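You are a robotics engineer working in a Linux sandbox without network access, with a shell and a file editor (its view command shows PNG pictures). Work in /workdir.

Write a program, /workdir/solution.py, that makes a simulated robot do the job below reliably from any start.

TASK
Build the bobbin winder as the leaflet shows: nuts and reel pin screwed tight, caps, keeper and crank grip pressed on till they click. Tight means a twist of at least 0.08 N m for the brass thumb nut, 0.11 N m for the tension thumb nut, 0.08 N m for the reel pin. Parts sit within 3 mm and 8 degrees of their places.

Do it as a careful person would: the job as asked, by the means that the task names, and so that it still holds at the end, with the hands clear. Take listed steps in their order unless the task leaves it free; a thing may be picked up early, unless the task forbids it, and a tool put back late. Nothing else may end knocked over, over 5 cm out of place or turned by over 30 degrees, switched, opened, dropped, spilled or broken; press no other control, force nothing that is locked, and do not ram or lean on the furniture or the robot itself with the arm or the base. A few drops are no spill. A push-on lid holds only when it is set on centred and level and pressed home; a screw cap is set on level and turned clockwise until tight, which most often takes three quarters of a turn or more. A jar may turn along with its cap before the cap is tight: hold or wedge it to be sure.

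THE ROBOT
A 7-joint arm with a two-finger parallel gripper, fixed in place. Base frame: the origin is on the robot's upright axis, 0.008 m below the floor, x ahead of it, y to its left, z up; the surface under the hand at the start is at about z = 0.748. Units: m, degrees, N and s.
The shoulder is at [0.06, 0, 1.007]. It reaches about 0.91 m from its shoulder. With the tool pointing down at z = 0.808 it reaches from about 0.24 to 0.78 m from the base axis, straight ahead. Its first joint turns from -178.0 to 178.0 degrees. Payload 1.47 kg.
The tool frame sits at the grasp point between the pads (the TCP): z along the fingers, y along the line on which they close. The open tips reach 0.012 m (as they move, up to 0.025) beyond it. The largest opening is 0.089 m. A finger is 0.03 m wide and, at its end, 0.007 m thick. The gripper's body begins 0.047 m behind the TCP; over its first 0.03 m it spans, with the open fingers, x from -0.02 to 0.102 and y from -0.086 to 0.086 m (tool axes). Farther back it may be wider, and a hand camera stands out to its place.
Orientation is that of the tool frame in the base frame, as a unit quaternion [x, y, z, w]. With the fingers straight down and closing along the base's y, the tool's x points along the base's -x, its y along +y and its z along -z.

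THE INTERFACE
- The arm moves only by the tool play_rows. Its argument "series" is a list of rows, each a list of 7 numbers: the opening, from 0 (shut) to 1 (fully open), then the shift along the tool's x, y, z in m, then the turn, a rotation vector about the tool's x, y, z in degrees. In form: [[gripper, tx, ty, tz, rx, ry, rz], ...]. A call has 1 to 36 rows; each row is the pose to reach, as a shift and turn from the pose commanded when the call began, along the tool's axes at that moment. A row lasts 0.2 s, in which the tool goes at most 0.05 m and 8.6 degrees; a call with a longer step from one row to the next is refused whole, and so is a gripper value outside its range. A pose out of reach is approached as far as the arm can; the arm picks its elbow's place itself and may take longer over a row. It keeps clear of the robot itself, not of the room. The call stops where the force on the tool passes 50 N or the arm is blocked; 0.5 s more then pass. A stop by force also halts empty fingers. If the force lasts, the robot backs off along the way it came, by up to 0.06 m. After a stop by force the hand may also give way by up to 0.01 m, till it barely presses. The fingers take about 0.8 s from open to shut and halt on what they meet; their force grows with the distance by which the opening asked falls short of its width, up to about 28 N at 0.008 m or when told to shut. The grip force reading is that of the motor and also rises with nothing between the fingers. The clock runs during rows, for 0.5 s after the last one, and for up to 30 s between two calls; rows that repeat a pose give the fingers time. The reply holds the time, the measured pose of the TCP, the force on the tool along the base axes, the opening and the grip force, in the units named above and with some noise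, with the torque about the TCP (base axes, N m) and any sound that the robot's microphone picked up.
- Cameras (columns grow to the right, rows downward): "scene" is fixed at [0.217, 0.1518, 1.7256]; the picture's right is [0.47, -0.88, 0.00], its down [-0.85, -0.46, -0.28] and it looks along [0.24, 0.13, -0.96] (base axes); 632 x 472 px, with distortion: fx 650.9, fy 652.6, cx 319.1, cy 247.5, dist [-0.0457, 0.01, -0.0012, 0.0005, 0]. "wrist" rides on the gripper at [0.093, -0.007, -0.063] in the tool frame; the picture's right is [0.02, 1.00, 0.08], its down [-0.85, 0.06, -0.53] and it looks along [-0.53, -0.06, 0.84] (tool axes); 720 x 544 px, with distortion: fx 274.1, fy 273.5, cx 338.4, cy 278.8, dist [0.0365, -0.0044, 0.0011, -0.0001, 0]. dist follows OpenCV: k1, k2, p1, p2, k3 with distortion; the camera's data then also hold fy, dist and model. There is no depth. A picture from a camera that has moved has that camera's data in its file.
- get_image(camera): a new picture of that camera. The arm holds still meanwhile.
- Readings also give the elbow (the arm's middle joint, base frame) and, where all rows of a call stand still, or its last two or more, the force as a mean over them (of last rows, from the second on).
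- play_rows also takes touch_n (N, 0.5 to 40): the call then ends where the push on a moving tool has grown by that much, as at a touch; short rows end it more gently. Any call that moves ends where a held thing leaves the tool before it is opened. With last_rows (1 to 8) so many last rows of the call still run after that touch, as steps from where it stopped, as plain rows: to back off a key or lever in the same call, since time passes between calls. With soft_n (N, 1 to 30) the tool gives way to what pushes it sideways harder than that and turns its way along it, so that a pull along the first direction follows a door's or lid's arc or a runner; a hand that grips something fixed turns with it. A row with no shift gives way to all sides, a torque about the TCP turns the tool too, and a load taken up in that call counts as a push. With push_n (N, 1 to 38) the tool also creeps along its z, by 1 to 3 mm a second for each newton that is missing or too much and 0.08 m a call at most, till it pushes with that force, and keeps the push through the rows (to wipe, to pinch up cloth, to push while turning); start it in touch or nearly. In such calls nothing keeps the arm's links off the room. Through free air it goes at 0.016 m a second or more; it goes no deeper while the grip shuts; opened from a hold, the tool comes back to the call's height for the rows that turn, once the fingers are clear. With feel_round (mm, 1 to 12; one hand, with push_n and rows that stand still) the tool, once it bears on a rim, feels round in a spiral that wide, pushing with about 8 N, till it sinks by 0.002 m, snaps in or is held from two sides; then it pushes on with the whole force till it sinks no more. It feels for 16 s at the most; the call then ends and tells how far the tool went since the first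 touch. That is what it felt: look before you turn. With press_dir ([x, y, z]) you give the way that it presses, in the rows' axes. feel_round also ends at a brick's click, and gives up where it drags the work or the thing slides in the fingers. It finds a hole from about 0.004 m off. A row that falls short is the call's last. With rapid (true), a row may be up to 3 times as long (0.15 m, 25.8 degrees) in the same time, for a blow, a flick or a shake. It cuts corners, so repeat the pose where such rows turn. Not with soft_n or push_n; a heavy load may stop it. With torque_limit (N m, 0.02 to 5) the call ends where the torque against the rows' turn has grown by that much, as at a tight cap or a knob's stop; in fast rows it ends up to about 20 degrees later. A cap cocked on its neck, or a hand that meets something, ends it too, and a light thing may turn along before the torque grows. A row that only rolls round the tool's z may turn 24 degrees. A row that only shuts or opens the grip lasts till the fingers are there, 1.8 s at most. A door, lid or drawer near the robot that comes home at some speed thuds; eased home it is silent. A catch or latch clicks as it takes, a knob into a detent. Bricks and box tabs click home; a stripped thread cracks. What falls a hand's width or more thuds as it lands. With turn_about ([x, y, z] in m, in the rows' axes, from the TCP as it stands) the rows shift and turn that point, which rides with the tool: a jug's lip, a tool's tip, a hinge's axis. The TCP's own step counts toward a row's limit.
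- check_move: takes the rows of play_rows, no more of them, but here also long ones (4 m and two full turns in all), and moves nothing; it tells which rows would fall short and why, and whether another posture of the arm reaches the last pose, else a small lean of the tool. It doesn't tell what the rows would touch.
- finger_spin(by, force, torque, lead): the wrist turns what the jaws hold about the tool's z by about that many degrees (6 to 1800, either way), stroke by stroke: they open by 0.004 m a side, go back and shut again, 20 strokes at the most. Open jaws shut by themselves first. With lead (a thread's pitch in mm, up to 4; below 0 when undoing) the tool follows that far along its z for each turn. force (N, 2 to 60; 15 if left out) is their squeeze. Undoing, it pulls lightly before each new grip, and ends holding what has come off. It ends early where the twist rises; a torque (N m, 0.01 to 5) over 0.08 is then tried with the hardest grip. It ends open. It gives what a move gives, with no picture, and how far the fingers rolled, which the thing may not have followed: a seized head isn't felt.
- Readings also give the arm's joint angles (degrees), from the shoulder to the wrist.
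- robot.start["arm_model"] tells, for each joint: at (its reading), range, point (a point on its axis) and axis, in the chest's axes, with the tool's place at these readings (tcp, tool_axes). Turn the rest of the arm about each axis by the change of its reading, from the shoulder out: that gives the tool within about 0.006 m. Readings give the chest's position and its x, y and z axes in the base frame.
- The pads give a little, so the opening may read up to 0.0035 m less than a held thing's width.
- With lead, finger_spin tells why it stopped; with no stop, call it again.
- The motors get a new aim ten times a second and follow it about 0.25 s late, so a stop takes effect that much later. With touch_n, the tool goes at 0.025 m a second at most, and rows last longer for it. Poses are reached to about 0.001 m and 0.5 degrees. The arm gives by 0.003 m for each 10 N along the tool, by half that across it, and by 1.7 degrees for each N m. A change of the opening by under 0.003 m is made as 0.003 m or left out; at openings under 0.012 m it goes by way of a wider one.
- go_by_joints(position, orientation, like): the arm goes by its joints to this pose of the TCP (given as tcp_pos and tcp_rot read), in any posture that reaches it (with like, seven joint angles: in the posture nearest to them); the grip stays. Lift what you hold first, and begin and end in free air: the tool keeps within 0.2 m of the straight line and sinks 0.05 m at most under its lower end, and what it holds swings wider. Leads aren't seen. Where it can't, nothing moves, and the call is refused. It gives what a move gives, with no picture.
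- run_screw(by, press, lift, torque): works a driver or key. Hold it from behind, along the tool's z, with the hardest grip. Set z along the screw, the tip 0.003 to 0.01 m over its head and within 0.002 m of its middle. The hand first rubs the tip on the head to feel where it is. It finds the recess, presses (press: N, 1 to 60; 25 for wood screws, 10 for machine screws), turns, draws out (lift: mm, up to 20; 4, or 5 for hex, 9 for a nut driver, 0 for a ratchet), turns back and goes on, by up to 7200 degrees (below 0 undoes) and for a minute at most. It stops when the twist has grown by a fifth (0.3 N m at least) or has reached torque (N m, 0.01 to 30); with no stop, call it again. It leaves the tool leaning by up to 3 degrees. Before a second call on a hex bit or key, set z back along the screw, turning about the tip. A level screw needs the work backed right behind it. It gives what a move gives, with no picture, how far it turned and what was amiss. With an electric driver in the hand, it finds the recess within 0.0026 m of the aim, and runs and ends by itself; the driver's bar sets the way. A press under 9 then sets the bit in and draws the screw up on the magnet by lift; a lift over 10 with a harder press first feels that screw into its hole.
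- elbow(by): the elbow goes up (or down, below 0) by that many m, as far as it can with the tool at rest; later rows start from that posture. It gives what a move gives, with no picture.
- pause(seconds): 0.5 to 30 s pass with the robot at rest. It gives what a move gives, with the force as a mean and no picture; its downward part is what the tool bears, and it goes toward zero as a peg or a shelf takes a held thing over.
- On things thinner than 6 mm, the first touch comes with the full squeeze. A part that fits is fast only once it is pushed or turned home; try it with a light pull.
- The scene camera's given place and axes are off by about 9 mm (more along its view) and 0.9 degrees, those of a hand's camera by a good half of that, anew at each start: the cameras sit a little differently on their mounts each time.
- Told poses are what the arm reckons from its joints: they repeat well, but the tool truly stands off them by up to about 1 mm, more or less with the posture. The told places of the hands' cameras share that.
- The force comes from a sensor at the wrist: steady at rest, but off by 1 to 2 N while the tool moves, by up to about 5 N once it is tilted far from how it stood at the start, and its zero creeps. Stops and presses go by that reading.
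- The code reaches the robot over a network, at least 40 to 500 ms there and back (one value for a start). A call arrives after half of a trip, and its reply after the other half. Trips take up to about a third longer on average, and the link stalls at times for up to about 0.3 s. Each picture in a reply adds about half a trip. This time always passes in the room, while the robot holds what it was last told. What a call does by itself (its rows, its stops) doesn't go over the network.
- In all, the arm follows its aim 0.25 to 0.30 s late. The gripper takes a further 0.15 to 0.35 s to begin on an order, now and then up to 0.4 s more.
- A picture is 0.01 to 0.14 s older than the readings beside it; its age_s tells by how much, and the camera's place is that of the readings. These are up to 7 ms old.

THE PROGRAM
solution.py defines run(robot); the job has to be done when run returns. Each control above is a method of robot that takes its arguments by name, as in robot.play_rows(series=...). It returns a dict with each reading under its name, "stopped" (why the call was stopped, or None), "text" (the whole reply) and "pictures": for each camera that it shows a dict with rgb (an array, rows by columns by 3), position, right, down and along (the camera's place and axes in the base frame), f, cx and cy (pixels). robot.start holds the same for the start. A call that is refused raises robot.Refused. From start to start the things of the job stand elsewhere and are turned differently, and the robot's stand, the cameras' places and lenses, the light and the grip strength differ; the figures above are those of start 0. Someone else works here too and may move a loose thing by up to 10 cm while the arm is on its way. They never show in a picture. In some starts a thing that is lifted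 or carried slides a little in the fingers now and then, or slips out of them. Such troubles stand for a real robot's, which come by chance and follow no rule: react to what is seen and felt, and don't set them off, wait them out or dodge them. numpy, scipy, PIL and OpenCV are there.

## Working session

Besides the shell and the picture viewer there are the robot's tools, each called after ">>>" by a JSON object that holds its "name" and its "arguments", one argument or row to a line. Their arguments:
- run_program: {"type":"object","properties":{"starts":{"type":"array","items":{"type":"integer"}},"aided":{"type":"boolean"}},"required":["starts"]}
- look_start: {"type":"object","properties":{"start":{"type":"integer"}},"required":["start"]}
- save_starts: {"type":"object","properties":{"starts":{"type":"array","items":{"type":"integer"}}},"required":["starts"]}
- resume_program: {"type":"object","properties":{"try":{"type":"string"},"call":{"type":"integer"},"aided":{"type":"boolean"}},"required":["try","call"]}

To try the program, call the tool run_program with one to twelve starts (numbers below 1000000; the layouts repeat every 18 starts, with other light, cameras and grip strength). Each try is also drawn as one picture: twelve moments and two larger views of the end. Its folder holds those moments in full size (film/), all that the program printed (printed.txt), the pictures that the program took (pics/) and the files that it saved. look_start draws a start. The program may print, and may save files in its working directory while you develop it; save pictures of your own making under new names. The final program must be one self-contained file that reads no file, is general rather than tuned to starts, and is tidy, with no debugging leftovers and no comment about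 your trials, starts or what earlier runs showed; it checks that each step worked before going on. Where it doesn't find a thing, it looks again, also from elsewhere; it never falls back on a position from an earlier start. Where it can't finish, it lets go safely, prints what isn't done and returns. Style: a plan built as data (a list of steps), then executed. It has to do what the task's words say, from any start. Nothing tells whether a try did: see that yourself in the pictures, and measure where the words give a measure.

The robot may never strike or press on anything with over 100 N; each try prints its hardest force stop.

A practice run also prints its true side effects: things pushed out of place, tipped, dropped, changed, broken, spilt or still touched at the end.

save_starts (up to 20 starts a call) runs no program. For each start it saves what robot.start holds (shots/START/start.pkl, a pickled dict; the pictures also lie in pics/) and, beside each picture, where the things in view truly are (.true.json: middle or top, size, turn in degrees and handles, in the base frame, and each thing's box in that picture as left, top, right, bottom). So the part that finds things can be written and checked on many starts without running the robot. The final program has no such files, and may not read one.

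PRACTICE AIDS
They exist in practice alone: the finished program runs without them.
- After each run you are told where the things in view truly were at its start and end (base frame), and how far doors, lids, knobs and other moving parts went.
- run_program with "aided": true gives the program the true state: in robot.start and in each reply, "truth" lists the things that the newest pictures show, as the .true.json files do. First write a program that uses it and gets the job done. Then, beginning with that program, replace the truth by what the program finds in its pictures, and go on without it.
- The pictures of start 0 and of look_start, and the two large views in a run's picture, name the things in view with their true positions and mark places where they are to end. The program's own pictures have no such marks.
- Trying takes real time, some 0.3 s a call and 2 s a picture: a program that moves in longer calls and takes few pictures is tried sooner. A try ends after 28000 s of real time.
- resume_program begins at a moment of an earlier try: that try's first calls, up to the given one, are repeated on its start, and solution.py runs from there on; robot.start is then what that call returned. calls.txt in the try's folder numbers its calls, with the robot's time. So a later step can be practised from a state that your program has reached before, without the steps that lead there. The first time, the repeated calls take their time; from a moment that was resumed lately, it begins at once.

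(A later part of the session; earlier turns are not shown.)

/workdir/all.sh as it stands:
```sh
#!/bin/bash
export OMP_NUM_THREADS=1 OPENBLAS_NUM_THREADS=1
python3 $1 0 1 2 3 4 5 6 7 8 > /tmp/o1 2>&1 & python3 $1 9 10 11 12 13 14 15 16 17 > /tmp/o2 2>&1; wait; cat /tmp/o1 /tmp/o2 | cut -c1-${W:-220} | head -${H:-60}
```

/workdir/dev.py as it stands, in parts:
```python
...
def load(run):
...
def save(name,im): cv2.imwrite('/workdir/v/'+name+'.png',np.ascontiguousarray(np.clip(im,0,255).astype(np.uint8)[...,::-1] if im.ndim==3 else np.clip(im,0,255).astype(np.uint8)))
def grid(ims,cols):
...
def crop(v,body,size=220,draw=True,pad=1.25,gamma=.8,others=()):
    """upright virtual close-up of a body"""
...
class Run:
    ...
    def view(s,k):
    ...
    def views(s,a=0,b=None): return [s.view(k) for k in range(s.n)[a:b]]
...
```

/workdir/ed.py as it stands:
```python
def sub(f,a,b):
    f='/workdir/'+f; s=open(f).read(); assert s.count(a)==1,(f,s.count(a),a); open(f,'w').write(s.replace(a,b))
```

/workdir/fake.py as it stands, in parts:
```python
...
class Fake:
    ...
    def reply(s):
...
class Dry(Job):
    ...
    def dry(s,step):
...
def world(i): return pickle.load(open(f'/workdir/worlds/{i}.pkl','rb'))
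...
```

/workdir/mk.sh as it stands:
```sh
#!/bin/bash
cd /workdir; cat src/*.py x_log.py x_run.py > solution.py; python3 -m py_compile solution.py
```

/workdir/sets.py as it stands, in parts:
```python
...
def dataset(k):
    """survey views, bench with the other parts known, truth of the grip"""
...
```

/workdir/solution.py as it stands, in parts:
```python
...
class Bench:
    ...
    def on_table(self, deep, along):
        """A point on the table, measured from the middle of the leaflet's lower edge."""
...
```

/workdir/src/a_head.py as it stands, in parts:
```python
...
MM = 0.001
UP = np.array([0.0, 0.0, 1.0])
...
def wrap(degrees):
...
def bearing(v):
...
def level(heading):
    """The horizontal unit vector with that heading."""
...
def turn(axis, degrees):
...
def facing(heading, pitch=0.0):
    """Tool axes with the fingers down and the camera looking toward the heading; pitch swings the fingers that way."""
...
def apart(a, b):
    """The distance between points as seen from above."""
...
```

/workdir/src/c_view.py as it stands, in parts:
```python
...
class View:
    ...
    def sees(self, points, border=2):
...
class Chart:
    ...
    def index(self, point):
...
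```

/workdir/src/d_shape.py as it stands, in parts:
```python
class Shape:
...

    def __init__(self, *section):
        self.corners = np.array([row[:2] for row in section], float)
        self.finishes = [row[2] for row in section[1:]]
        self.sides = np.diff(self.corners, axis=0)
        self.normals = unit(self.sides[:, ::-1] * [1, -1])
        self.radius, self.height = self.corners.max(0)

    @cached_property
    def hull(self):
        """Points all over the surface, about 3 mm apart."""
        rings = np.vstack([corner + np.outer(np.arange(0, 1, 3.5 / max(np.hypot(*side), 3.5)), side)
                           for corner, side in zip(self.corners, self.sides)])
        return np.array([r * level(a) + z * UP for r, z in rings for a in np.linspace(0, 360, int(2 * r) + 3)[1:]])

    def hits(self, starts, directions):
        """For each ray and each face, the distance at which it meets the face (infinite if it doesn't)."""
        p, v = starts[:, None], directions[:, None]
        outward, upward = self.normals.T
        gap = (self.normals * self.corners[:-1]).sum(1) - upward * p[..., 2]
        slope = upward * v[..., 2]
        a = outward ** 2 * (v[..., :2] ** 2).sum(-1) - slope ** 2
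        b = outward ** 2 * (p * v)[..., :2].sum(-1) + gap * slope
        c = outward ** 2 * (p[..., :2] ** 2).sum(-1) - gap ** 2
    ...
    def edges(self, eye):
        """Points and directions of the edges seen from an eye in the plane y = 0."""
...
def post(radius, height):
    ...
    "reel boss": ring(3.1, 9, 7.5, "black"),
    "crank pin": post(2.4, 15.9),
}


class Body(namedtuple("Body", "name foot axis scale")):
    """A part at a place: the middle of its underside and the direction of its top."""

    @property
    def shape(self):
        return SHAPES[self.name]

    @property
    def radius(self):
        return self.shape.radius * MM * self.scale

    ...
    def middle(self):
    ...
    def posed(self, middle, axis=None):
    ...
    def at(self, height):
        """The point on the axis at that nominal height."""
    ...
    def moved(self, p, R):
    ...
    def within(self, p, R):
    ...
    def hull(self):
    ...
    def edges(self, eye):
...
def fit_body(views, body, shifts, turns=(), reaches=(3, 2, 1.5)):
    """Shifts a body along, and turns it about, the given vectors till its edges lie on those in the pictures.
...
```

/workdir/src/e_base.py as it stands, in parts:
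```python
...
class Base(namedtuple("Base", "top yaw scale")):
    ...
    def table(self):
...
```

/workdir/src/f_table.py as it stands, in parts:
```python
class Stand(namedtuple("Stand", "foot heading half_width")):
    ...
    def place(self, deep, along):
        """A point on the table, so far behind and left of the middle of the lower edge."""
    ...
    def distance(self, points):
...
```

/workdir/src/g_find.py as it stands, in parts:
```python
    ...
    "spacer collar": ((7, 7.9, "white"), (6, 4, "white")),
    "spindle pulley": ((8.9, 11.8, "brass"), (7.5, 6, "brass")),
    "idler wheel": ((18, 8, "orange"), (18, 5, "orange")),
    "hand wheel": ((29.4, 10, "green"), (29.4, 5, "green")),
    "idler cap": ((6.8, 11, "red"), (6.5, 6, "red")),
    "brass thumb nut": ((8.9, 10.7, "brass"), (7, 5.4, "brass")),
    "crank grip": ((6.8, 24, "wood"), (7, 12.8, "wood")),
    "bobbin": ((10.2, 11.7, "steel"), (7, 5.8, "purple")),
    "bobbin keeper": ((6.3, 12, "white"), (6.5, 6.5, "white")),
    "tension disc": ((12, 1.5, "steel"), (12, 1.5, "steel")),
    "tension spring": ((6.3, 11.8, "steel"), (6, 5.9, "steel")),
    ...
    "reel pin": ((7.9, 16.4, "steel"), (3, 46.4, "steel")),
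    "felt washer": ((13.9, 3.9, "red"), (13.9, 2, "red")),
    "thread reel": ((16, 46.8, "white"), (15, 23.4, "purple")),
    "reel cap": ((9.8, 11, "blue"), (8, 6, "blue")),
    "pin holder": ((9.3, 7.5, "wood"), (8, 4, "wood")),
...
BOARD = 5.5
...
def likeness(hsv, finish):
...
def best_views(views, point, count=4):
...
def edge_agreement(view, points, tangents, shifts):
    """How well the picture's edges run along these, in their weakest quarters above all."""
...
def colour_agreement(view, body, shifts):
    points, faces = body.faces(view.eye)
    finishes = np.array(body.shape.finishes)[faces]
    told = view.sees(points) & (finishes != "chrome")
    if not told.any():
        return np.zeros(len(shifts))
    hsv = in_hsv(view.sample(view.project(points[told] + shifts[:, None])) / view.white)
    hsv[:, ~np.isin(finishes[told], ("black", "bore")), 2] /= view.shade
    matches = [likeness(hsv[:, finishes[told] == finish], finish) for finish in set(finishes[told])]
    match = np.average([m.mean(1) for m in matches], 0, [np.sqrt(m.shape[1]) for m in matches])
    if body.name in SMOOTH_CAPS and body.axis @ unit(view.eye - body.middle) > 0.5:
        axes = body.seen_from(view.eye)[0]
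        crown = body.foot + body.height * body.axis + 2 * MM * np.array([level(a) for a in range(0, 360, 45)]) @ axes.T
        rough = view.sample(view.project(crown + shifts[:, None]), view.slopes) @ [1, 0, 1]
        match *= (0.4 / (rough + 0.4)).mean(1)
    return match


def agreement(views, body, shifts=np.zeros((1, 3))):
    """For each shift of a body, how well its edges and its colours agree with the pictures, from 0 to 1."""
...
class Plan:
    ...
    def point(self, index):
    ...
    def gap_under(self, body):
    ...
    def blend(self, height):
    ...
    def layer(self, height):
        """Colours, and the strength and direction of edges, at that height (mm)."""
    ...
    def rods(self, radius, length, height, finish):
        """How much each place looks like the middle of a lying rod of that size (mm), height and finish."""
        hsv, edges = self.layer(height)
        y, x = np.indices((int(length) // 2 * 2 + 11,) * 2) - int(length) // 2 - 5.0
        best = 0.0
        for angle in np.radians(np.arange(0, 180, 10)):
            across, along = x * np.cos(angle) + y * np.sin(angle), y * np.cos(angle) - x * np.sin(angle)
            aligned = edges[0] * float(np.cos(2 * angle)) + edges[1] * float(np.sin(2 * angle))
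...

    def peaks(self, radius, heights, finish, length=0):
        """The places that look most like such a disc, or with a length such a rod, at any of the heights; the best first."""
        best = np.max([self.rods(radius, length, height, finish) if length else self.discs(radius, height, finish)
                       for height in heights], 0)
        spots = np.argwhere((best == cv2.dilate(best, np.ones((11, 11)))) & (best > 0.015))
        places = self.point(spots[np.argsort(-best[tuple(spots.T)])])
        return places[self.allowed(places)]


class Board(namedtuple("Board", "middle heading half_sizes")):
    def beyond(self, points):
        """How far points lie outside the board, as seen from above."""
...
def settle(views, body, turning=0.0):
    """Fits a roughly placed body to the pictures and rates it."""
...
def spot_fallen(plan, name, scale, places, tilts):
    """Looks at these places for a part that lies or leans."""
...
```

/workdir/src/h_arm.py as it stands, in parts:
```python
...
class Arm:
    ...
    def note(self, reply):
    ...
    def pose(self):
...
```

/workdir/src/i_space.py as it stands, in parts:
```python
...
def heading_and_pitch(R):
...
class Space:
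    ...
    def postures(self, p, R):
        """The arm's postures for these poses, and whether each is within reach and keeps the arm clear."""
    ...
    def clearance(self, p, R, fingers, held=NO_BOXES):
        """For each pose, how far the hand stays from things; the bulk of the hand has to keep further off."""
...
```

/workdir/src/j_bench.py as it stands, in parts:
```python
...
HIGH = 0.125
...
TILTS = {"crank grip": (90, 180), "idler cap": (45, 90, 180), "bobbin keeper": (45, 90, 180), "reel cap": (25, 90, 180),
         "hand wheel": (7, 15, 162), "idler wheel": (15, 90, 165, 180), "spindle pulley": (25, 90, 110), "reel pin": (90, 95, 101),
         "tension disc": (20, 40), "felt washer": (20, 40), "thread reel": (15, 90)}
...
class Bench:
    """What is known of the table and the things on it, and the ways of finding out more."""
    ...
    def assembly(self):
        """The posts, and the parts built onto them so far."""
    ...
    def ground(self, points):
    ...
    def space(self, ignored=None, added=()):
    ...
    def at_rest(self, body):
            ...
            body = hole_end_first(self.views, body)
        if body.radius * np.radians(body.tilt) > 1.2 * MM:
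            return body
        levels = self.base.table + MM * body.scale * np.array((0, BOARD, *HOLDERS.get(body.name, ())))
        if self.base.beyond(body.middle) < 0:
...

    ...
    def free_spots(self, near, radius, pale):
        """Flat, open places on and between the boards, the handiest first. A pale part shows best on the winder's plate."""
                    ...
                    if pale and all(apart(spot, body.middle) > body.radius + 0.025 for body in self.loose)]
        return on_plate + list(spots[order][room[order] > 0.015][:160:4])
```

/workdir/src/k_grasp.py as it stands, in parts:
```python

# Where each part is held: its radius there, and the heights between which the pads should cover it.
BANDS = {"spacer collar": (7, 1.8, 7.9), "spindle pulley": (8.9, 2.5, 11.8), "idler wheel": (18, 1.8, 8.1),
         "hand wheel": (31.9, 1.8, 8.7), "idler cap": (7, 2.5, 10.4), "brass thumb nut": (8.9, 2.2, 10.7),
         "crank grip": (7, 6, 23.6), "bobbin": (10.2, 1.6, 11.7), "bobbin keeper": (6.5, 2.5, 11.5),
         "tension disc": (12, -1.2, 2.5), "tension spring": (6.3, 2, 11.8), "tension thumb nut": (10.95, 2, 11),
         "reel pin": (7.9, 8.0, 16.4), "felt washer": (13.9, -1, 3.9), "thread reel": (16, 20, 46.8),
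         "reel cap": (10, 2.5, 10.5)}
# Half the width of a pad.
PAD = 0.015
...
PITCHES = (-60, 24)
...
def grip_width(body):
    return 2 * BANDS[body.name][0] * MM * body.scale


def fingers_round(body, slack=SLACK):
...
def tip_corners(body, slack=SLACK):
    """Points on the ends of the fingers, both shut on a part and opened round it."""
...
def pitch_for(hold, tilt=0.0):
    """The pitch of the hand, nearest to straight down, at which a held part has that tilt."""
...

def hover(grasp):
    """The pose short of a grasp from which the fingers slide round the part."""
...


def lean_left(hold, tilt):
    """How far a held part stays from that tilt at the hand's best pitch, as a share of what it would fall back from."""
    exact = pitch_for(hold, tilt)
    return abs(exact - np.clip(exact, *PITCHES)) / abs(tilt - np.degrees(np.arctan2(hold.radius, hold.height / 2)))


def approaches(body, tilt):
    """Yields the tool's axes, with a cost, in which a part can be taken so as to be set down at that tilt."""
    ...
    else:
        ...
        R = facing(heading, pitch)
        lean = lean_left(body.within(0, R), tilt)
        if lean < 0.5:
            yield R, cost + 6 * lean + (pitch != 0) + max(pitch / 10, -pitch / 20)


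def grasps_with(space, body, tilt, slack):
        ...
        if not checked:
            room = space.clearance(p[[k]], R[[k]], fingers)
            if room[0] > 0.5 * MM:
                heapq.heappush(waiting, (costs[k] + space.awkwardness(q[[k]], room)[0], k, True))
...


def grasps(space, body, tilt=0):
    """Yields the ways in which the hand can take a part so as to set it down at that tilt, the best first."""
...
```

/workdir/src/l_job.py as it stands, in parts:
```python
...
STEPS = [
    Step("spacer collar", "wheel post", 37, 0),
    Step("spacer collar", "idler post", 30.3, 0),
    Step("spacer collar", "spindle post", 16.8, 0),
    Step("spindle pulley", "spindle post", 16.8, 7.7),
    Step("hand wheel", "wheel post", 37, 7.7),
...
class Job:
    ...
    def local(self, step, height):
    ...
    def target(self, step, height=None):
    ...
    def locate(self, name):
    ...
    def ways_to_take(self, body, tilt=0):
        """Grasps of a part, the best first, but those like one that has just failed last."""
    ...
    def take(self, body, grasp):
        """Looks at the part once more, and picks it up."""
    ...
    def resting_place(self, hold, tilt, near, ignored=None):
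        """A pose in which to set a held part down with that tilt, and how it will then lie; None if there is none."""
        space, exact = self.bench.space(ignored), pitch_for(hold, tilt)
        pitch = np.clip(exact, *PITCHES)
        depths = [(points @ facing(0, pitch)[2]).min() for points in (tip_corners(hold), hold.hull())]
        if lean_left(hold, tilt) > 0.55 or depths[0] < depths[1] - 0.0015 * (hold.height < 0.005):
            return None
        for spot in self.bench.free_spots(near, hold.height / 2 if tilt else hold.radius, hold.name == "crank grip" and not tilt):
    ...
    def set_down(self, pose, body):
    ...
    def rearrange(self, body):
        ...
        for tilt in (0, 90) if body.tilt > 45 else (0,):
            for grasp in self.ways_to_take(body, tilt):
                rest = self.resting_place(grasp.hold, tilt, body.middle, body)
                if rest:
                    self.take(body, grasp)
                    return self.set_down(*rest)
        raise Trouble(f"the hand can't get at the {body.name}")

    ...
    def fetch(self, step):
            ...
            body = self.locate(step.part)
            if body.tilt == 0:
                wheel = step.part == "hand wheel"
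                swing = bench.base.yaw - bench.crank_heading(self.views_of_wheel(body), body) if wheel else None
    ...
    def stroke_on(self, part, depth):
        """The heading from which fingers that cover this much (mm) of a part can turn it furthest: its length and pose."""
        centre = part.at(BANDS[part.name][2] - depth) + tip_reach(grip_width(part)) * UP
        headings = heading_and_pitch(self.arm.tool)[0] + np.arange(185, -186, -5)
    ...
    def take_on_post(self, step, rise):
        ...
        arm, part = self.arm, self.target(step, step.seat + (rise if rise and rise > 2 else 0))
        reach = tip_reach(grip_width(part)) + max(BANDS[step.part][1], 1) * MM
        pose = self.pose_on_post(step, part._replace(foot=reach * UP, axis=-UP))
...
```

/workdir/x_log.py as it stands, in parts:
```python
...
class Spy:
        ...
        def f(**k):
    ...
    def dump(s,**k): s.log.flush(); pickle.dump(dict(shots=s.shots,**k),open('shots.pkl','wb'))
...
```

View /workdir/v/a.png

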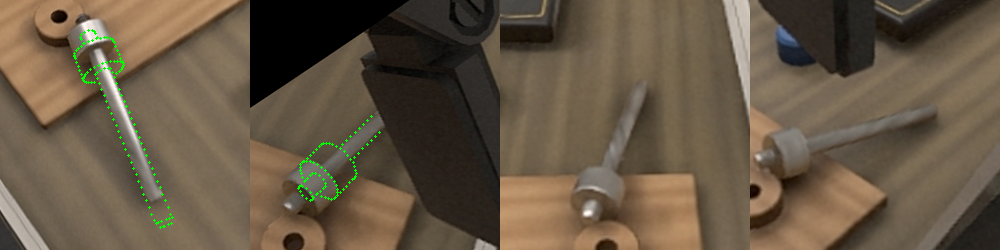

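```bash
cd /workdir && cat > e1.py <<'E'
from ed import sub
sub('src/g_find.py','''np.radians(np.arange(0, 180, 10)):''','''np.radians(np.arange(0, 180, 260 / length)):''')
sub('src/g_find.py','''    def peaks(self,''','''    @cached_property
    def mat(self):
        """A mask of the blue mat, on which the parts of another job lie."""
        blue = (likeness(self.layer(2)[0], "blue") > 0.3).astype(np.uint8)
        patches = [cv2.convexHull(outline) for outline in cv2.findContours(blue, cv2.RETR_EXTERNAL, cv2.CHAIN_APPROX_SIMPLE)[0]]
        return cv2.drawContours(0 * blue, [patch for patch in patches if cv2.contourArea(patch) > 2500], -1, 1, cv2.FILLED)

    def peaks(self,''')
sub('src/g_find.py','''                       for height in heights], 0)
''','''                       for height in heights], 0) * (1 - 0.7 * self.mat)
''')
E
python3 e1.py; cat > t32.py <<'E'
from sets import *
r=Run(21,67); b=Bench(None); b.base,b.stands=r.base,r.stands; b.boards=[Board(*x) for x in r.d['boards']]; b.loose=r.loose; b.built=r.d['built']
b.views=r.views(r.n-22,r.n-1); t=time.time(); sc=b.base.scale
P=b.plan(np.array([.6,.06,0]),(.15,.15)).point((487/2.5,535/2.5))
plan=b.plan(b.on_table(-.11,0),(.27,.4))
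for f in('steel',): Q=plan.peaks(sc*3,sc*(3+np.array([-3,0,BOARD,14])),f,60*sc)[:10]; print((apart(Q,P)*1e3).round())
S=sorted(spot_fallen(plan,'reel pin',sc,[Q[apart(Q,P).argmin()]],TILTS['reel pin']),key=lambda s:-s.score)
for s,B in S: print('%.2f'%s,B.middle*1e3,B.tilt,bearing(B.axis),plan.gap_under(B))
B=S[0].body; pickle.dump(tuple(B),open('/tmp/pin.pkl','wb'))
ims=[crop(v,B,250,pad=1.1) for i,v in enumerate(best_views(b.views,B.middle))]
for k in(20,21,22,25,27,29,31,37):
    b,t=dataset(k); plan=b.plan(b.on_table(-.11,0),(.27,.4)); im=plan.blend(2); im[cv2.morphologyEx(plan.mat,cv2.MORPH_GRADIENT,np.ones((5,5)))>0]=(0,255,0); ims.append(cv2.resize(im[:,:540],(250,250),interpolation=cv2.INTER_AREA))
save('a',grid(ims,4))
E
python3 t32.py | head -20
```

```text
[256. 108. 224.   4. 270. 276. 269.  86. 244. 250.]
0.11 [640.39 108.5  741.14] 100.44764109771272 74.31802576021373 0.00023052458898120687
0.08 [638.26 108.81 740.56] 101.52983877291328 78.4869850915188 -0.0010111712270425288
0.03 [641.68 115.41 737.43] 92.61454417835755 70.71523109525307 -0.006365025222577092
0.03 [642.04 115.26 739.  ] 88.90863029660518 70.79899316976255 -0.006444280002374403
```

View /workdir/v/a.png

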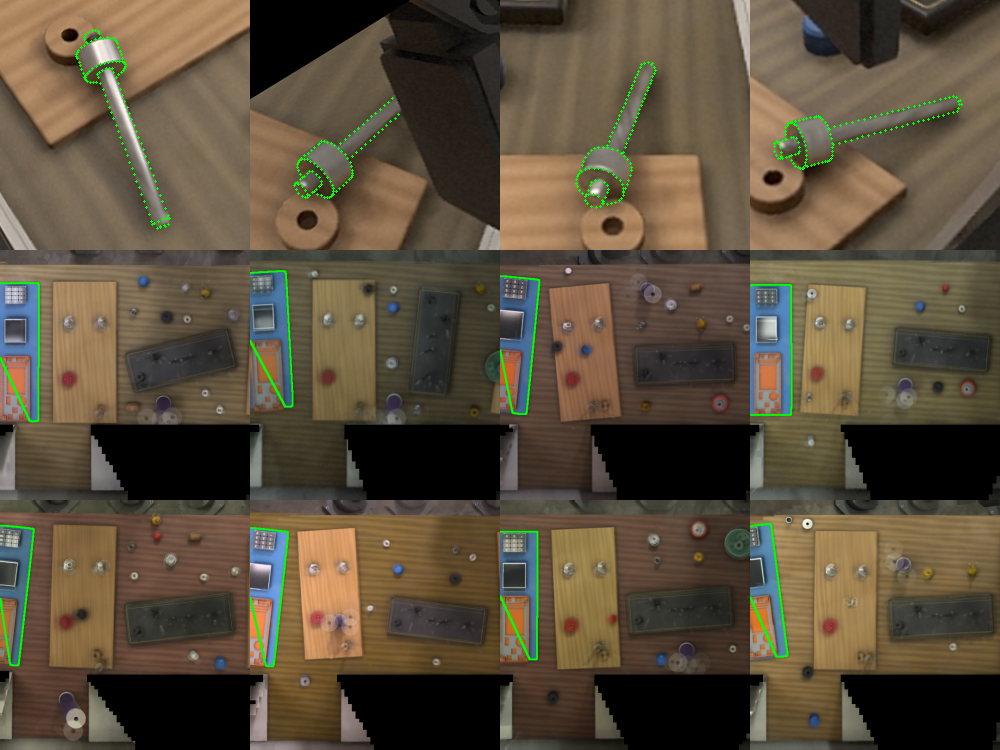

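```bash
cd /workdir && cat > e1.py <<'E'
from ed import sub
sub('src/g_find.py','''        patches = [cv2.convexHull(outline) for outline in cv2.findContours(blue, cv2.RETR_EXTERNAL, cv2.CHAIN_APPROX_SIMPLE)[0]]
''','''        outlines = cv2.findContours(blue, cv2.RETR_EXTERNAL, cv2.CHAIN_APPROX_SIMPLE)[0]
        patches = [np.int32(cv2.boxPoints(cv2.minAreaRect(outline))) for outline in outlines if cv2.contourArea(outline) > 1500]
''')
sub('src/g_find.py','''[patch for patch in patches if cv2.contourArea(patch) > 2500]''','patches')
E
python3 e1.py; cat > t32.py <<'E'
from sets import *
r=Run(21,67); b=Bench(None); b.base,b.stands=r.base,r.stands; b.boards=[Board(*x) for x in r.d['boards']]; b.loose=r.loose; b.built=r.d['built']
b.views=r.views(r.n-22,r.n-1); t=time.time(); sc=b.base.scale
P=b.plan(np.array([.6,.06,0]),(.15,.15)).point((487/2.5,535/2.5))
plan=b.plan(b.on_table(-.11,0),(.27,.4))
for f in('steel',): Q=plan.peaks(sc*3,sc*(3+np.array([-3,0,BOARD,14])),f,60*sc)[:10]; print((apart(Q,P)*1e3).round())
B=Body(*pickle.load(open('/tmp/pin.pkl','rb')))
for i in range(4):
    s,B=settle(b.views,B,.1); print('%.2f'%s,B.middle*1e3,B.tilt,bearing(B.axis))
vs=best_views(b.views,B.middle); B=fit_body(vs,B,np.eye(3)*MM,.1*np.linalg.svd(B.axis[None])[2][1:],(8,6,4,3,2,1.5)); print(agreement(vs,B),B.middle*1e3,B.tilt,bearing(B.axis),sc)
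for v in vs:
    p,tn=B.edges(v.eye); print(edge_agreement(v,p,tn,np.zeros((1,3))),colour_agreement(v,B,np.zeros((1,3))))
ims=[crop(v,B,330,pad=1.) for i,v in enumerate(vs) if i!=1]
save('a',grid(ims,3))
E
python3 t32.py | head -20
```

```text
[108.   4. 270. 276.  86. 261.  13. 165. 352. 265.]
0.11 [640.38 108.57 741.08] 100.3769632551689 74.22905686673234
0.11 [640.37 108.55 741.02] 100.48889221949509 74.23503861681935
0.10 [640.34 108.52 740.93] 100.68297885644944 74.270025724497
0.10 [640.31 108.5  740.87] 100.8038563456055 74.29094329166182
[0.11] [640.36 108.58 741.09] 100.33979707024288 74.27187359882303 1.0254968766733246
[0.56] [0.34]
[0.37] [0.11]
[0.54] [0.21]
[0.39] [0.16]
```

View /workdir/v/a.png

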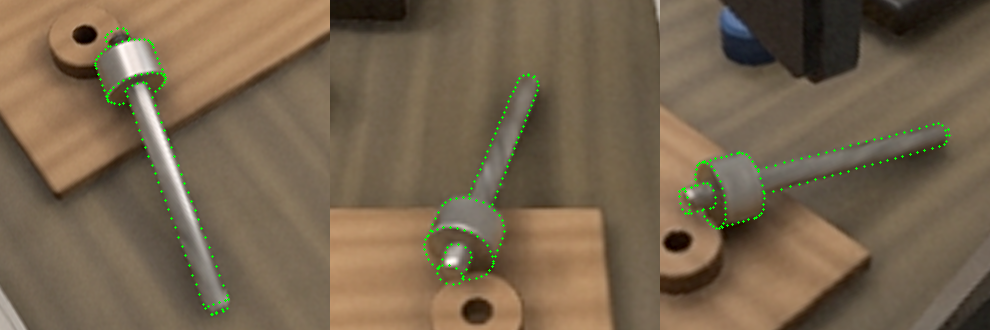

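```bash
cd /workdir && grep -n "BANDS\|PITCHES" src/*.py | cut -c1-170; cat > e1.py <<'E'
from ed import sub
sub('src/g_find.py','''    told = view.sees(points) & (finishes != "chrome")
''','''    if body.name == "reel pin" and body.tilt > 45:
        finishes = np.where(finishes == "chrome", "steel", "chrome")
    told = view.sees(points) & (finishes != "chrome")
''')
sub('src/d_shape.py','''class Body(namedtuple("Body", "name foot axis scale")):
    """A part at a place: the middle of its underside and the direction of its top."""
''','''class Body(namedtuple("Body", "name foot axis scale by_shaft", defaults=[False])):
    """A part at a place: the middle of its underside and the direction of its top."""

    @property
    def band(self):
        return BANDS["shaft" if self.by_shaft else self.name]
''')
s=open('src/k_grasp.py').read(); a=s.index('# Where each part is held'); b=s.index('# Half the width of a pad')
bands=s[a:b].replace('"reel cap": (10, 2.5, 10.5)}','"reel cap": (10, 2.5, 10.5), "shaft": (3, 52, 74)}').replace('should cover it.','should cover it.\n# The reel pin is held by its shaft if it has fallen over.')
s=(s[:a]+s[b:]).replace('BANDS[body.name]','body.band'); open('src/k_grasp.py','w').write(s)
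sub('src/d_shape.py','''    "crank pin": post(2.4, 15.9),
}
''','''    "crank pin": post(2.4, 15.9),
}
'''+bands)
sub('src/k_grasp.py','''        lean = lean_left(body.within(0, R), tilt)
''','''        lean = 0 if body.by_shaft else lean_left(body.within(0, R), tilt)
''')
sub('src/l_job.py','BANDS[part.name][2]','part.band[2]')
sub('src/l_job.py','max(BANDS[step.part][1], 1)','max(part.band[1], 1)')
sub('src/l_job.py','''            if body.tilt == 0:
                wheel''','''            if body.tilt == 0 or body.by_shaft:
                wheel''')
sub('src/j_bench.py','''> 1.2 * MM:
            return body
''','''> 1.2 * MM:
            return body._replace(by_shaft=body.name == "reel pin")
''')
E
python3 e1.py; python3 t32.py | sed -n 2,2p; cat > t36.py <<'E'
"""every part fallen, at random places"""
from fake import *
n=bad=0; only=os.environ.get('ONLY')
POSES={"hand wheel":(162,),"idler wheel":(165,180,90),"spindle pulley":(90,),"reel pin":(95,),"tension disc":(0,),"felt washer":(0,),"idler cap":(90,180),"bobbin keeper":(90,180),"reel cap":(90,180),"crank grip":(90,180)}
for i in map(int,sys.argv[1:]):
  for rep in range(int(os.environ.get('REP',1))):
    rng=np.random.default_rng(i+100*rep)
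    j=Dry(world(i)); b=j.bench; st=b.stands[0]; f=lambda x:((x-st.foot)@turn(UP,st.heading)*1e3).round()
    for step in STEPS:
        body=j.locate(step.part)
        if only and only not in step.part:
            b.loose=[o for o in b.loose if o is not body]; b.built.append((step.part,j.local(step,step.seat))); continue
        tilt=np.radians(rng.choice(POSES.get(step.part,(90,)))); ax=np.cos(tilt)*UP+np.sin(tilt)*level(rng.uniform(0,360))
        for _ in range(300):
            m=body.middle+rng.uniform(0,1)*(j.target(step).middle-body.middle)+rng.uniform(0,.05)*level(rng.uniform(0,360)); d,a,_=f(m); r=max(body.radius,body.height/2)
            if -350<d<135-r*1e3 and -340<a<295 and min(s.distance(m) for s in b.stands)>r+.005 and abs(b.base.beyond(m))>r+.003 and min(abs(x.beyond(m)) for x in b.boards)>r and all(apart(m,o.middle)>r+o.radius+.004 for o in b.loose+b.assembly() if o is not body): break
        else: m=body.middle
        new=body.posed(m,ax); new=new.posed(m+(b.ground(m[None])[0]-new.hull()[:,2].min())*UP)._replace(by_shaft=step.part=='reel pin'); b.loose=[o for o in b.loose if o is not body]+[new]
        n+=1; t=time.time(); j.notes=[]
        try: j.dry(step)
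        except Trouble as e:
            bad+=1; print(i,step.part,'t%.0f'%new.tilt,f(m),'r%.2f'%apart(m,0),'base%.0f'%(b.base.beyond(m)*1e3),'ax%.0f'%wrap(bearing(new.axis)-st.heading),str(e)[:22],j.notes[:4]); j.hold=None; b.loose=[o for o in b.loose if o is not new]
            r=j.arm.robot; r.p=b.on_table(-.2,0)+HIGH*UP; r.R=facing(b.stands[0].heading+60); j.arm.note(r.reply())
        if time.time()-t>15: print('slow',i,step.part,time.time()-t)
print(bad,'of',n)
E
ONLY="reel pin" REP=3 W=150 H=30 ./all.sh t36.py
```

```text
src/k_grasp.py:4:BANDS = {"spacer collar": (7, 1.8, 7.9), "spindle pulley": (8.9, 2.5, 11.8), "idler wheel": (18, 1.8, 8.1),
src/k_grasp.py:15:PITCHES = (-60, 24)
src/k_grasp.py:22:    return 2 * BANDS[body.name][0] * MM * body.scale
src/k_grasp.py:60:    return abs(exact - np.clip(exact, *PITCHES)) / abs(tilt - np.degrees(np.arctan2(hold.radius, hold.height / 2)))
src/k_grasp.py:69:    for (heading, cost), pitch in itertools.product(headings.items(), range(PITCHES[0], PITCHES[1], 10)):
src/k_grasp.py:77:    _, low, high = BANDS[body.name]
src/l_job.py:147:        pitch = np.clip(exact, *PITCHES)
src/l_job.py:323:        centre = part.at(BANDS[part.name][2] - depth) + tip_reach(grip_width(part)) * UP
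src/l_job.py:373:        _, low, high = BANDS[step.part]
src/l_job.py:412:        reach = tip_reach(grip_width(part)) + max(BANDS[step.part][1], 1) * MM
0.40 [640.38 108.57 741.08] 100.3769632551689 74.22905686673234
slow 2 reel pin 17.32859969139099
2 reel pin t95 [ -51. -202.   43.] r0.67 base93 ax64 the hand can't get at  []
slow 2 reel pin 16.642110586166382
7 reel pin t95 [ -33. -181.   45.] r0.59 base61 ax-138 the hand can't get at  []
7 reel pin t95 [ -33. -181.   45.] r0.59 base61 ax-130 the hand can't get at  []
8 reel pin t95 [-121.  -97.   49.] r0.54 base59 ax115 the reel pin could not ['pin t95 p0', '>90', 'pin t90 p0', '>90']
slow 8 reel pin 72.63890886306763
8 reel pin t95 [-143.  -77.   50.] r0.51 base48 ax-55 the reel pin could not ['pin t95 p0', '>90', 'pin t90 p0', '>90']
slow 8 reel pin 60.883591413497925
8 reel pin t95 [-139.  -77.   51.] r0.52 base46 ax-19 the reel pin could not ['pin t95 p0', '>90', 'pin t90 p0', '>90']
slow 8 reel pin 55.632434368133545
6 of 27
slow 10 reel pin 19.736990213394165
slow 10 reel pin 16.90807056427002
11 reel pin t95 [ -71. -188.   45.] r0.68 base67 ax11 the hand can't get at  []
slow 13 reel pin 17.30419635772705
slow 14 reel pin 17.23775005340576
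15 reel pin t95 [-33. -72.  49.] r0.60 base41 ax-32 the hand can't get at  []
17 reel pin t95 [ -49. -145.   44.] r0.61 base47 ax-50 the hand can't get at  []
3 of 27
```

```bash
cd /workdir && cat > e1.py <<'E'
from ed import sub
sub('src/k_grasp.py','''        lean = 0 if body.by_shaft else lean_left(body.within(0, R), tilt)
''','''        lean = lean_left(body.within(0, R), tilt)
''')
sub('src/k_grasp.py','''    exact = pitch_for(hold, tilt)
    return abs(exact - np.clip(exact, *PITCHES)) / abs(tilt - np.degrees(np.arctan2(hold.radius, hold.height / 2)))
''','''    lean = pitch_for(hold, tilt) - best_pitch(hold, tilt)
    return abs(lean / (tilt - np.degrees(np.arctan2(grip_width(hold), hold.height))))
''')
sub('src/k_grasp.py','''def hover(grasp):''','''def best_pitch(hold, tilt):
    """The nearest that the hand can come to that pitch close to the table."""
    return np.clip(pitch_for(hold, tilt), PITCHES[0] - 36 * hold.by_shaft, PITCHES[1])


def hover(grasp):''')
sub('src/l_job.py','''        space, exact = self.bench.space(ignored), pitch_for(hold, tilt)
        pitch = np.clip(exact, *PITCHES)
''','''        space, exact, pitch = self.bench.space(ignored), pitch_for(hold, tilt), best_pitch(hold, tilt)
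''')
sub('src/l_job.py','if body.tilt == 0 or body.by_shaft:','if body.tilt == 0:')
E
python3 e1.py; W=150 H=70 ./all.sh t36.py
```

```text
Still running in the background as job /tmp/bash_jobs.1000/16fcefd586cd (pid 13488).
```

```bash
grep -v slow /tmp/bash_jobs.1000/16fcefd586cd/stdout | sed "s/the hand can't get at/CANT/; s/  */ /g" | cut -c1-120; grep -c slow /tmp/bash_jobs.1000/16fcefd586cd/stdout
```

```text
0 idler cap t180 [-225. 125. 23.] r0.46 base39 ax6 CANT []
0 reel cap t180 [-260. -106. 28.] r0.47 base90 ax160 CANT []
1 idler cap t180 [-163. 62. 38.] r0.57 base27 ax-117 CANT []
1 reel cap t180 [-226. -91. 20.] r0.56 base45 ax-37 CANT []
2 hand wheel t162 [-72. 222. 18.] r0.49 base116 ax-35 CANT []
2 idler cap t180 [-238. 171. 24.] r0.33 base71 ax-131 CANT []
2 reel cap t180 [-143. -205. 31.] r0.61 base93 ax8 CANT []
3 bobbin keeper t180 [-102. -6. 25.] r0.64 base11 ax-129 CANT []
4 hand wheel t162 [ 37. 281. 11.] r0.79 base206 ax-53 CANT []
4 crank grip t180 [-310. 96. 18.] r0.42 base85 ax60 CANT []
4 reel cap t180 [-160. -86. 58.] r0.60 base43 ax-129 CANT []
5 spacer collar t90 [-208. 135. 12.] r0.44 base18 ax-24 CANT ['collar t90 p0', '>90']
5 spindle pulley t90 [-192. 177. 21.] r0.45 base61 ax113 the spindle pulley cou ['pulley t90 p0', '>90', 'pulley t90 p0'
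5 bobbin keeper t180 [ -74. -147. 26.] r0.66 base68 ax100 CANT []
6 bobbin keeper t180 [-260. -144. 24.] r0.54 base51 ax20 CANT []
6 reel cap t180 [ -49. -175. 46.] r0.73 base76 ax-74 CANT []
8 hand wheel t162 [-38. 99. 28.] r0.54 base68 ax32 CANT []
8 idler wheel t165 [-124. -57. 13.] r0.52 base22 ax178 CANT []
18 of 171
9 idler cap t180 [-204. 202. 16.] r0.44 base87 ax48 CANT []
9 bobbin keeper t180 [-150. -14. 40.] r0.51 base-13 ax169 the bobbin keeper coul ['keeper t180 p20', '>90', 'keeper t90 
10 bobbin t90 [-222. -64. 29.] r0.40 base17 ax-172 CANT []
10 tension spring t90 [-220. -60. 16.] r0.40 base16 ax85 CANT []
11 spacer collar t90 [-149. 25. 18.] r0.52 base-42 ax9 CANT []
11 idler cap t90 [-138. -85. 26.] r0.57 base-40 ax7 CANT []
11 bobbin keeper t180 [-170. 187. 24.] r0.49 base90 ax-140 CANT []
11 reel cap t180 [-77. -83. 89.] r0.62 base21 ax-75 CANT []
12 reel cap t180 [-223. 120. 12.] r0.47 base35 ax-37 CANT []
13 reel cap t180 [-143. -125. 8.] r0.57 base39 ax-109 CANT []
14 hand wheel t162 [-50. 202. 16.] r0.51 base83 ax54 there is no free way f ['wheel t162 p10', '>90', 'wheel t90 p-50']
14 idler cap t180 [-269. 43. 17.] r0.33 base94 ax-124 CANT []
14 reel pin t95 [ -55. -185. 46.] r0.64 base75 ax53 CANT []
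15 crank grip t180 [-287. 171. 22.] r0.34 base80 ax-0 CANT []
15 reel cap t180 [-195. -146. 53.] r0.48 base107 ax-18 CANT []
16 spindle pulley t90 [-273. 82. 21.] r0.42 base30 ax-50 the spindle pulley cou ['pulley t90 p0', '>90', 'pulley t90 p0'
16 bobbin keeper t180 [-247. 205. 13.] r0.42 base82 ax73 CANT []
17 hand wheel t162 [-121. 220. 20.] r0.44 base98 ax-155 there is no free way f ['wheel t162 p20']
17 bobbin keeper t180 [-81. 123. 25.] r0.48 base14 ax82 CANT []
19 of 171
12
```

```bash
cd /workdir && cat > e1.py <<'E'
from ed import sub
sub('src/k_grasp.py','''def approaches(body, tilt):''','''def can_rest(hold, tilt):
    """Whether a held part can be set down at that tilt without the fingers touching down first."""
    tips, part = ((points @ facing(0, best_pitch(hold, tilt))[2]).min() for points in (tip_corners(hold), hold.hull()))
    return lean_left(hold, tilt) < 0.55 and tips > part - 0.0015 * (hold.height < 0.005)


def approaches(body, tilt):''')
sub('src/k_grasp.py','''            room = space.clearance(p[[k]], R[[k]], fingers)
            if room[0] > 0.5 * MM:''','''            room = space.clearance(p[[k]], R[[k]], fingers)[0] if can_rest(grasp.hold, tilt) else 0.0
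            if room > 0.5 * MM:''')
sub('src/l_job.py','''        depths = [(points @ facing(0, pitch)[2]).min() for points in (tip_corners(hold), hold.hull())]
        if lean_left(hold, tilt) > 0.55 or depths[0] < depths[1] - 0.0015 * (hold.height < 0.005):
            return None''','''        if not can_rest(hold, tilt):
            return None''')
E
python3 e1.py; W=150 H=70 ./all.sh t36.py > /tmp/o; grep -v slow /tmp/o | sed "s/the hand can't get at/CANT/; s/  */ /g" | cut -c1-120; grep -c slow /tmp/o
```

```text
Still running in the background as job /tmp/bash_jobs.1000/8659fff7a7e4 (pid 13535).
```

```bash
sleep 120; ps aux | grep t36 | head -3 | cut -c1-120; cat /tmp/o1 /tmp/o2 | sed "s/the hand can't get at/CANT/; s/  */ /g" | cut -c1-110
```

```text
agent    13770  0.0  0.0   4320  2600 ?        S    14:00   0:00 grep t36
slow 0 reel pin 96.27391934394836
2 hand wheel t162 [-72. 222. 18.] r0.49 base116 ax-35 CANT []
slow 2 reel pin 59.89139127731323
2 reel cap t180 [-143. -205. 31.] r0.61 base93 ax8 CANT []
3 bobbin keeper t180 [-102. -6. 25.] r0.64 base11 ax-129 CANT []
4 hand wheel t162 [ 37. 281. 11.] r0.79 base206 ax-53 CANT []
slow 4 reel pin 69.67498898506165
4 reel cap t180 [-160. -86. 58.] r0.60 base43 ax-129 CANT []
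5 spacer collar t90 [-208. 135. 12.] r0.44 base18 ax-24 CANT ['collar t90 p0', '>90']
5 spindle pulley t90 [-192. 177. 21.] r0.45 base61 ax113 CANT []
slow 5 spindle pulley 608.2457797527313
5 idler wheel t180 [-95. 90. 7.] r0.56 base26 ax-81 there is no free way f ['wheel t180 p20']
slow 5 reel pin 96.89658856391907
slow 6 reel pin 35.50822424888611
8 hand wheel t162 [-38. 99. 28.] r0.54 base68 ax32 CANT []
8 idler wheel t165 [-124. -57. 13.] r0.52 base22 ax178 CANT []
slow 8 reel pin 68.18909764289856
10 of 171
10 bobbin t90 [-222. -64. 29.] r0.40 base17 ax-172 CANT []
10 tension spring t90 [-220. -60. 16.] r0.40 base16 ax85 CANT []
slow 10 reel pin 83.1884753704071
11 spacer collar t90 [-149. 25. 18.] r0.52 base-42 ax9 CANT []
11 idler cap t90 [-138. -85. 26.] r0.57 base-40 ax7 CANT []
slow 11 reel pin 33.67799472808838
11 reel cap t180 [-77. -83. 89.] r0.62 base21 ax-75 CANT []
slow 12 reel pin 82.71734762191772
12 reel cap t180 [-223. 120. 12.] r0.47 base35 ax-37 CANT []
slow 13 reel pin 34.5640025138855
14 hand wheel t162 [-50. 202. 16.] r0.51 base83 ax54 there is no free way f ['wheel t162 p10', '>90', 'wheel t
14 reel pin t95 [ -55. -185. 46.] r0.64 base75 ax53 CANT []
slow 15 reel pin 81.55126070976257
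15 reel cap t180 [-195. -146. 53.] r0.48 base107 ax-18 CANT []
slow 16 reel pin 101.82851982116699
17 hand wheel t162 [-121. 220. 20.] r0.44 base98 ax-155 there is no free way f ['wheel t162 p20']
17 bobbin keeper t180 [-81. 123. 25.] r0.48 base14 ax82 CANT []
11 of 171
```

```bash
cd /workdir && cat > t37.py <<'E'
from fake import *
j=Dry(world(5)); b=j.bench; st=b.stands[0]; print(b.base.scale,j.arm.camera)
for name in('spacer collar','spindle pulley'):
    body=j.locate(name); m=st.place(-.192,.177); new=body.posed(m,level(113+st.heading)); new=new.posed(m+(b.ground(m[None])[0]-new.hull()[:,2].min())*UP)
    sp=b.space(body)
    for g in list(itertools.islice(grasps(sp,new,0),60))[::12]:
        h=g.hold; R=facing(0,best_pitch(h,0)); t=h.moved(0,R); spot=b.free_spots(m,h.radius,False)[0]
        P=[]; 
        for hd in range(0,360,20):
            R=facing(hd,best_pitch(h,0)); t=h.moved(0,R); P.append((spot-np.r_[t.middle[:2],t.hull()[:,2].min()],R))
        p,R=map(np.array,zip(*P))
        print(name,np.round(heading_and_pitch(g.pose[1])),h.foot*1e3,best_pitch(h,0),sp.postures(p,R)[1].sum(),sp.clearance(p,R,fingers_round(h)).max())
E
python3 t37.py
```

```text
0.933785266890257 [ 0.09 -0.01 -0.06]
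```

```bash
cd /workdir && sed -i 's/m=st.place(-.192,.177)/m=b.free_spots(b.base.top,.02,False)[0]/' t37.py && python3 t37.py
```

```text
0.933785266890257 [ 0.09 -0.01 -0.06]
spacer collar [-23.   0.] [-16.53  -0.    21.04] -60.0 8 0.012042641898042383
spacer collar [-30.   0.] [-16.52   0.    21.04] -60.0 8 0.012037216885935065
```

```bash
cd /workdir && cat > t37.py <<'E'
from fake import *
j=Dry(world(5)); b=j.bench; st=b.stands[0]
for name in('spacer collar','spindle pulley'):
  for k in(0,5,10,15):
    body=j.locate(name); m=b.free_spots(b.base.top,.02,False)[k]; new=body.posed(m,level(113+st.heading)); new=new.posed(m+(b.ground(m[None])[0]-new.hull()[:,2].min())*UP)
    sp=b.space(body); G=list(grasps(sp,new,0))
    print(name,'r%.2f ax%.0f'%(apart(m,0),wrap(bearing(new.axis)-bearing(m))),len(G),{(round(heading_and_pitch(g.pose[1])[1]),round(wrap(heading_and_pitch(g.pose[1])[0]-bearing(m))/30)*30) for g in G},{(round(heading_and_pitch(R)[1]),round(wrap(heading_and_pitch(R)[0]-bearing(m))/90)*90) for R,c in approaches(new,0)})
E
python3 t37.py | cut -c1-200
```

```text
spacer collar r0.47 ax153 23 {(10, -30), (10, 0), (0, -30)} {(-50, 180), (-60, 180), (0, 0), (-40, 180), (20, 0), (10, 0)}
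spacer collar r0.37 ax128 25 {(10, -30), (0, -60), (0, -30), (10, -60)} {(-50, 180), (-50, 90), (-60, 90), (-60, 180), (0, -90), (0, 0), (-40, 90), (-40, 180), (20, -90), (10, -90), (10, 0), (20, 0)}Traceback (most recent call last):
  File "/workdir/t37.py", line 5, in <module>
    body=j.locate(name); m=b.free_spots(b.base.top,.02,False)[k]; new=body.posed(m,level(113+st.heading)); new=new.posed(m+(b.ground(m[None])[0]-new.hull()[:,2].min())*UP)
                           ~~~~~~~~~~~~~~~~~~~~~~~~~~~~~~~~~~^^^
IndexError: list index out of range
```

```bash
cd /workdir && cat > e1.py <<'E'
from ed import sub
sub('src/j_bench.py','''        return on_plate + list(spots[order][room[order] > 0.015][:160:4])''','''        spots = spots[order][room[order] > 0.015][:160]
        return on_plate + list(spots[::1 + len(spots) // 40])''')
sub('src/l_job.py','''            for grasp in self.ways_to_take(body, tilt):
                rest = self.resting_place(grasp.hold, tilt, body.middle, body)
                if rest:
                    self.take(body, grasp)
                    return self.set_down(*rest)
''','''            tried = []
            for grasp in self.ways_to_take(body, tilt):
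                if all(np.linalg.norm(grasp.hold.at(-15) - hold.at(-15)) > 2 * MM for hold in tried):
                    tried.append(grasp.hold)
                    rest = self.resting_place(grasp.hold, tilt, body.middle, body)
                    if rest:
                        self.take(body, grasp)
                        return self.set_down(*rest)
''')
E
python3 e1.py; W=200 ./all.sh fake.py | cut -c1-130; ./mk.sh
```

```text
0 13s 1971 nut t0 p20 grip t87 p20 >0
1 15s 2130 cap t0 p20 grip t90 p20 >0
2 10s 2070 collar t43 p10 >0 cap t0 p20 grip t89 p20 >0
3 11s 2034 grip t88 p20 >0 pin t0 p-10 cap t34 p0 >0
4 17s 2230 wheel t0 p-60 >0 grip t85 p20 >0 nut t0 p-60
5 13s 1987 grip t92 p-60 >0 keeper t0 p-10
6 13s 2125 grip t91 p-60 >90 grip t90 p20 >0 bobbin t0 p-20 cap t0 p-10
7 12s 1998 grip t87 p20 >0 pin t0 p-30 reel t0 p20
8 11s 2190 collar t0 p-10 collar t0 p10 grip t90 p20 >0 nut t42 p0 >0 cap t0 p-40
9 13s 2020 grip t90 p20 >0
10 16s 2129 collar t0 p10 wheel t0 p-10 cap t0 p10 grip t88 p10 >90 grip t90 p20 >0
11 13s 2202 collar t42 p0 >0 wheel t6 p0 >0 grip t91 p20 >0 nut t0 p-30
12 11s 2081 grip t88 p0 >90 grip t90 p20 >0
13 12s 2206 collar t0 p-20 collar t0 p-50 grip t87 p0 >90 grip t90 p20 >0
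14 13s 2077 collar t0 p10 cap t0 p-10 grip t89 p20 >0 cap t0 p10
15 12s 2055 grip t85 p20 >0
16 11s 1973 wheel t0 p-50 grip t90 p-60 >0
17 11s 2161 cap t0 p10 grip t95 p0 >90 grip t90 p20 >0 cap t0 p-50
```

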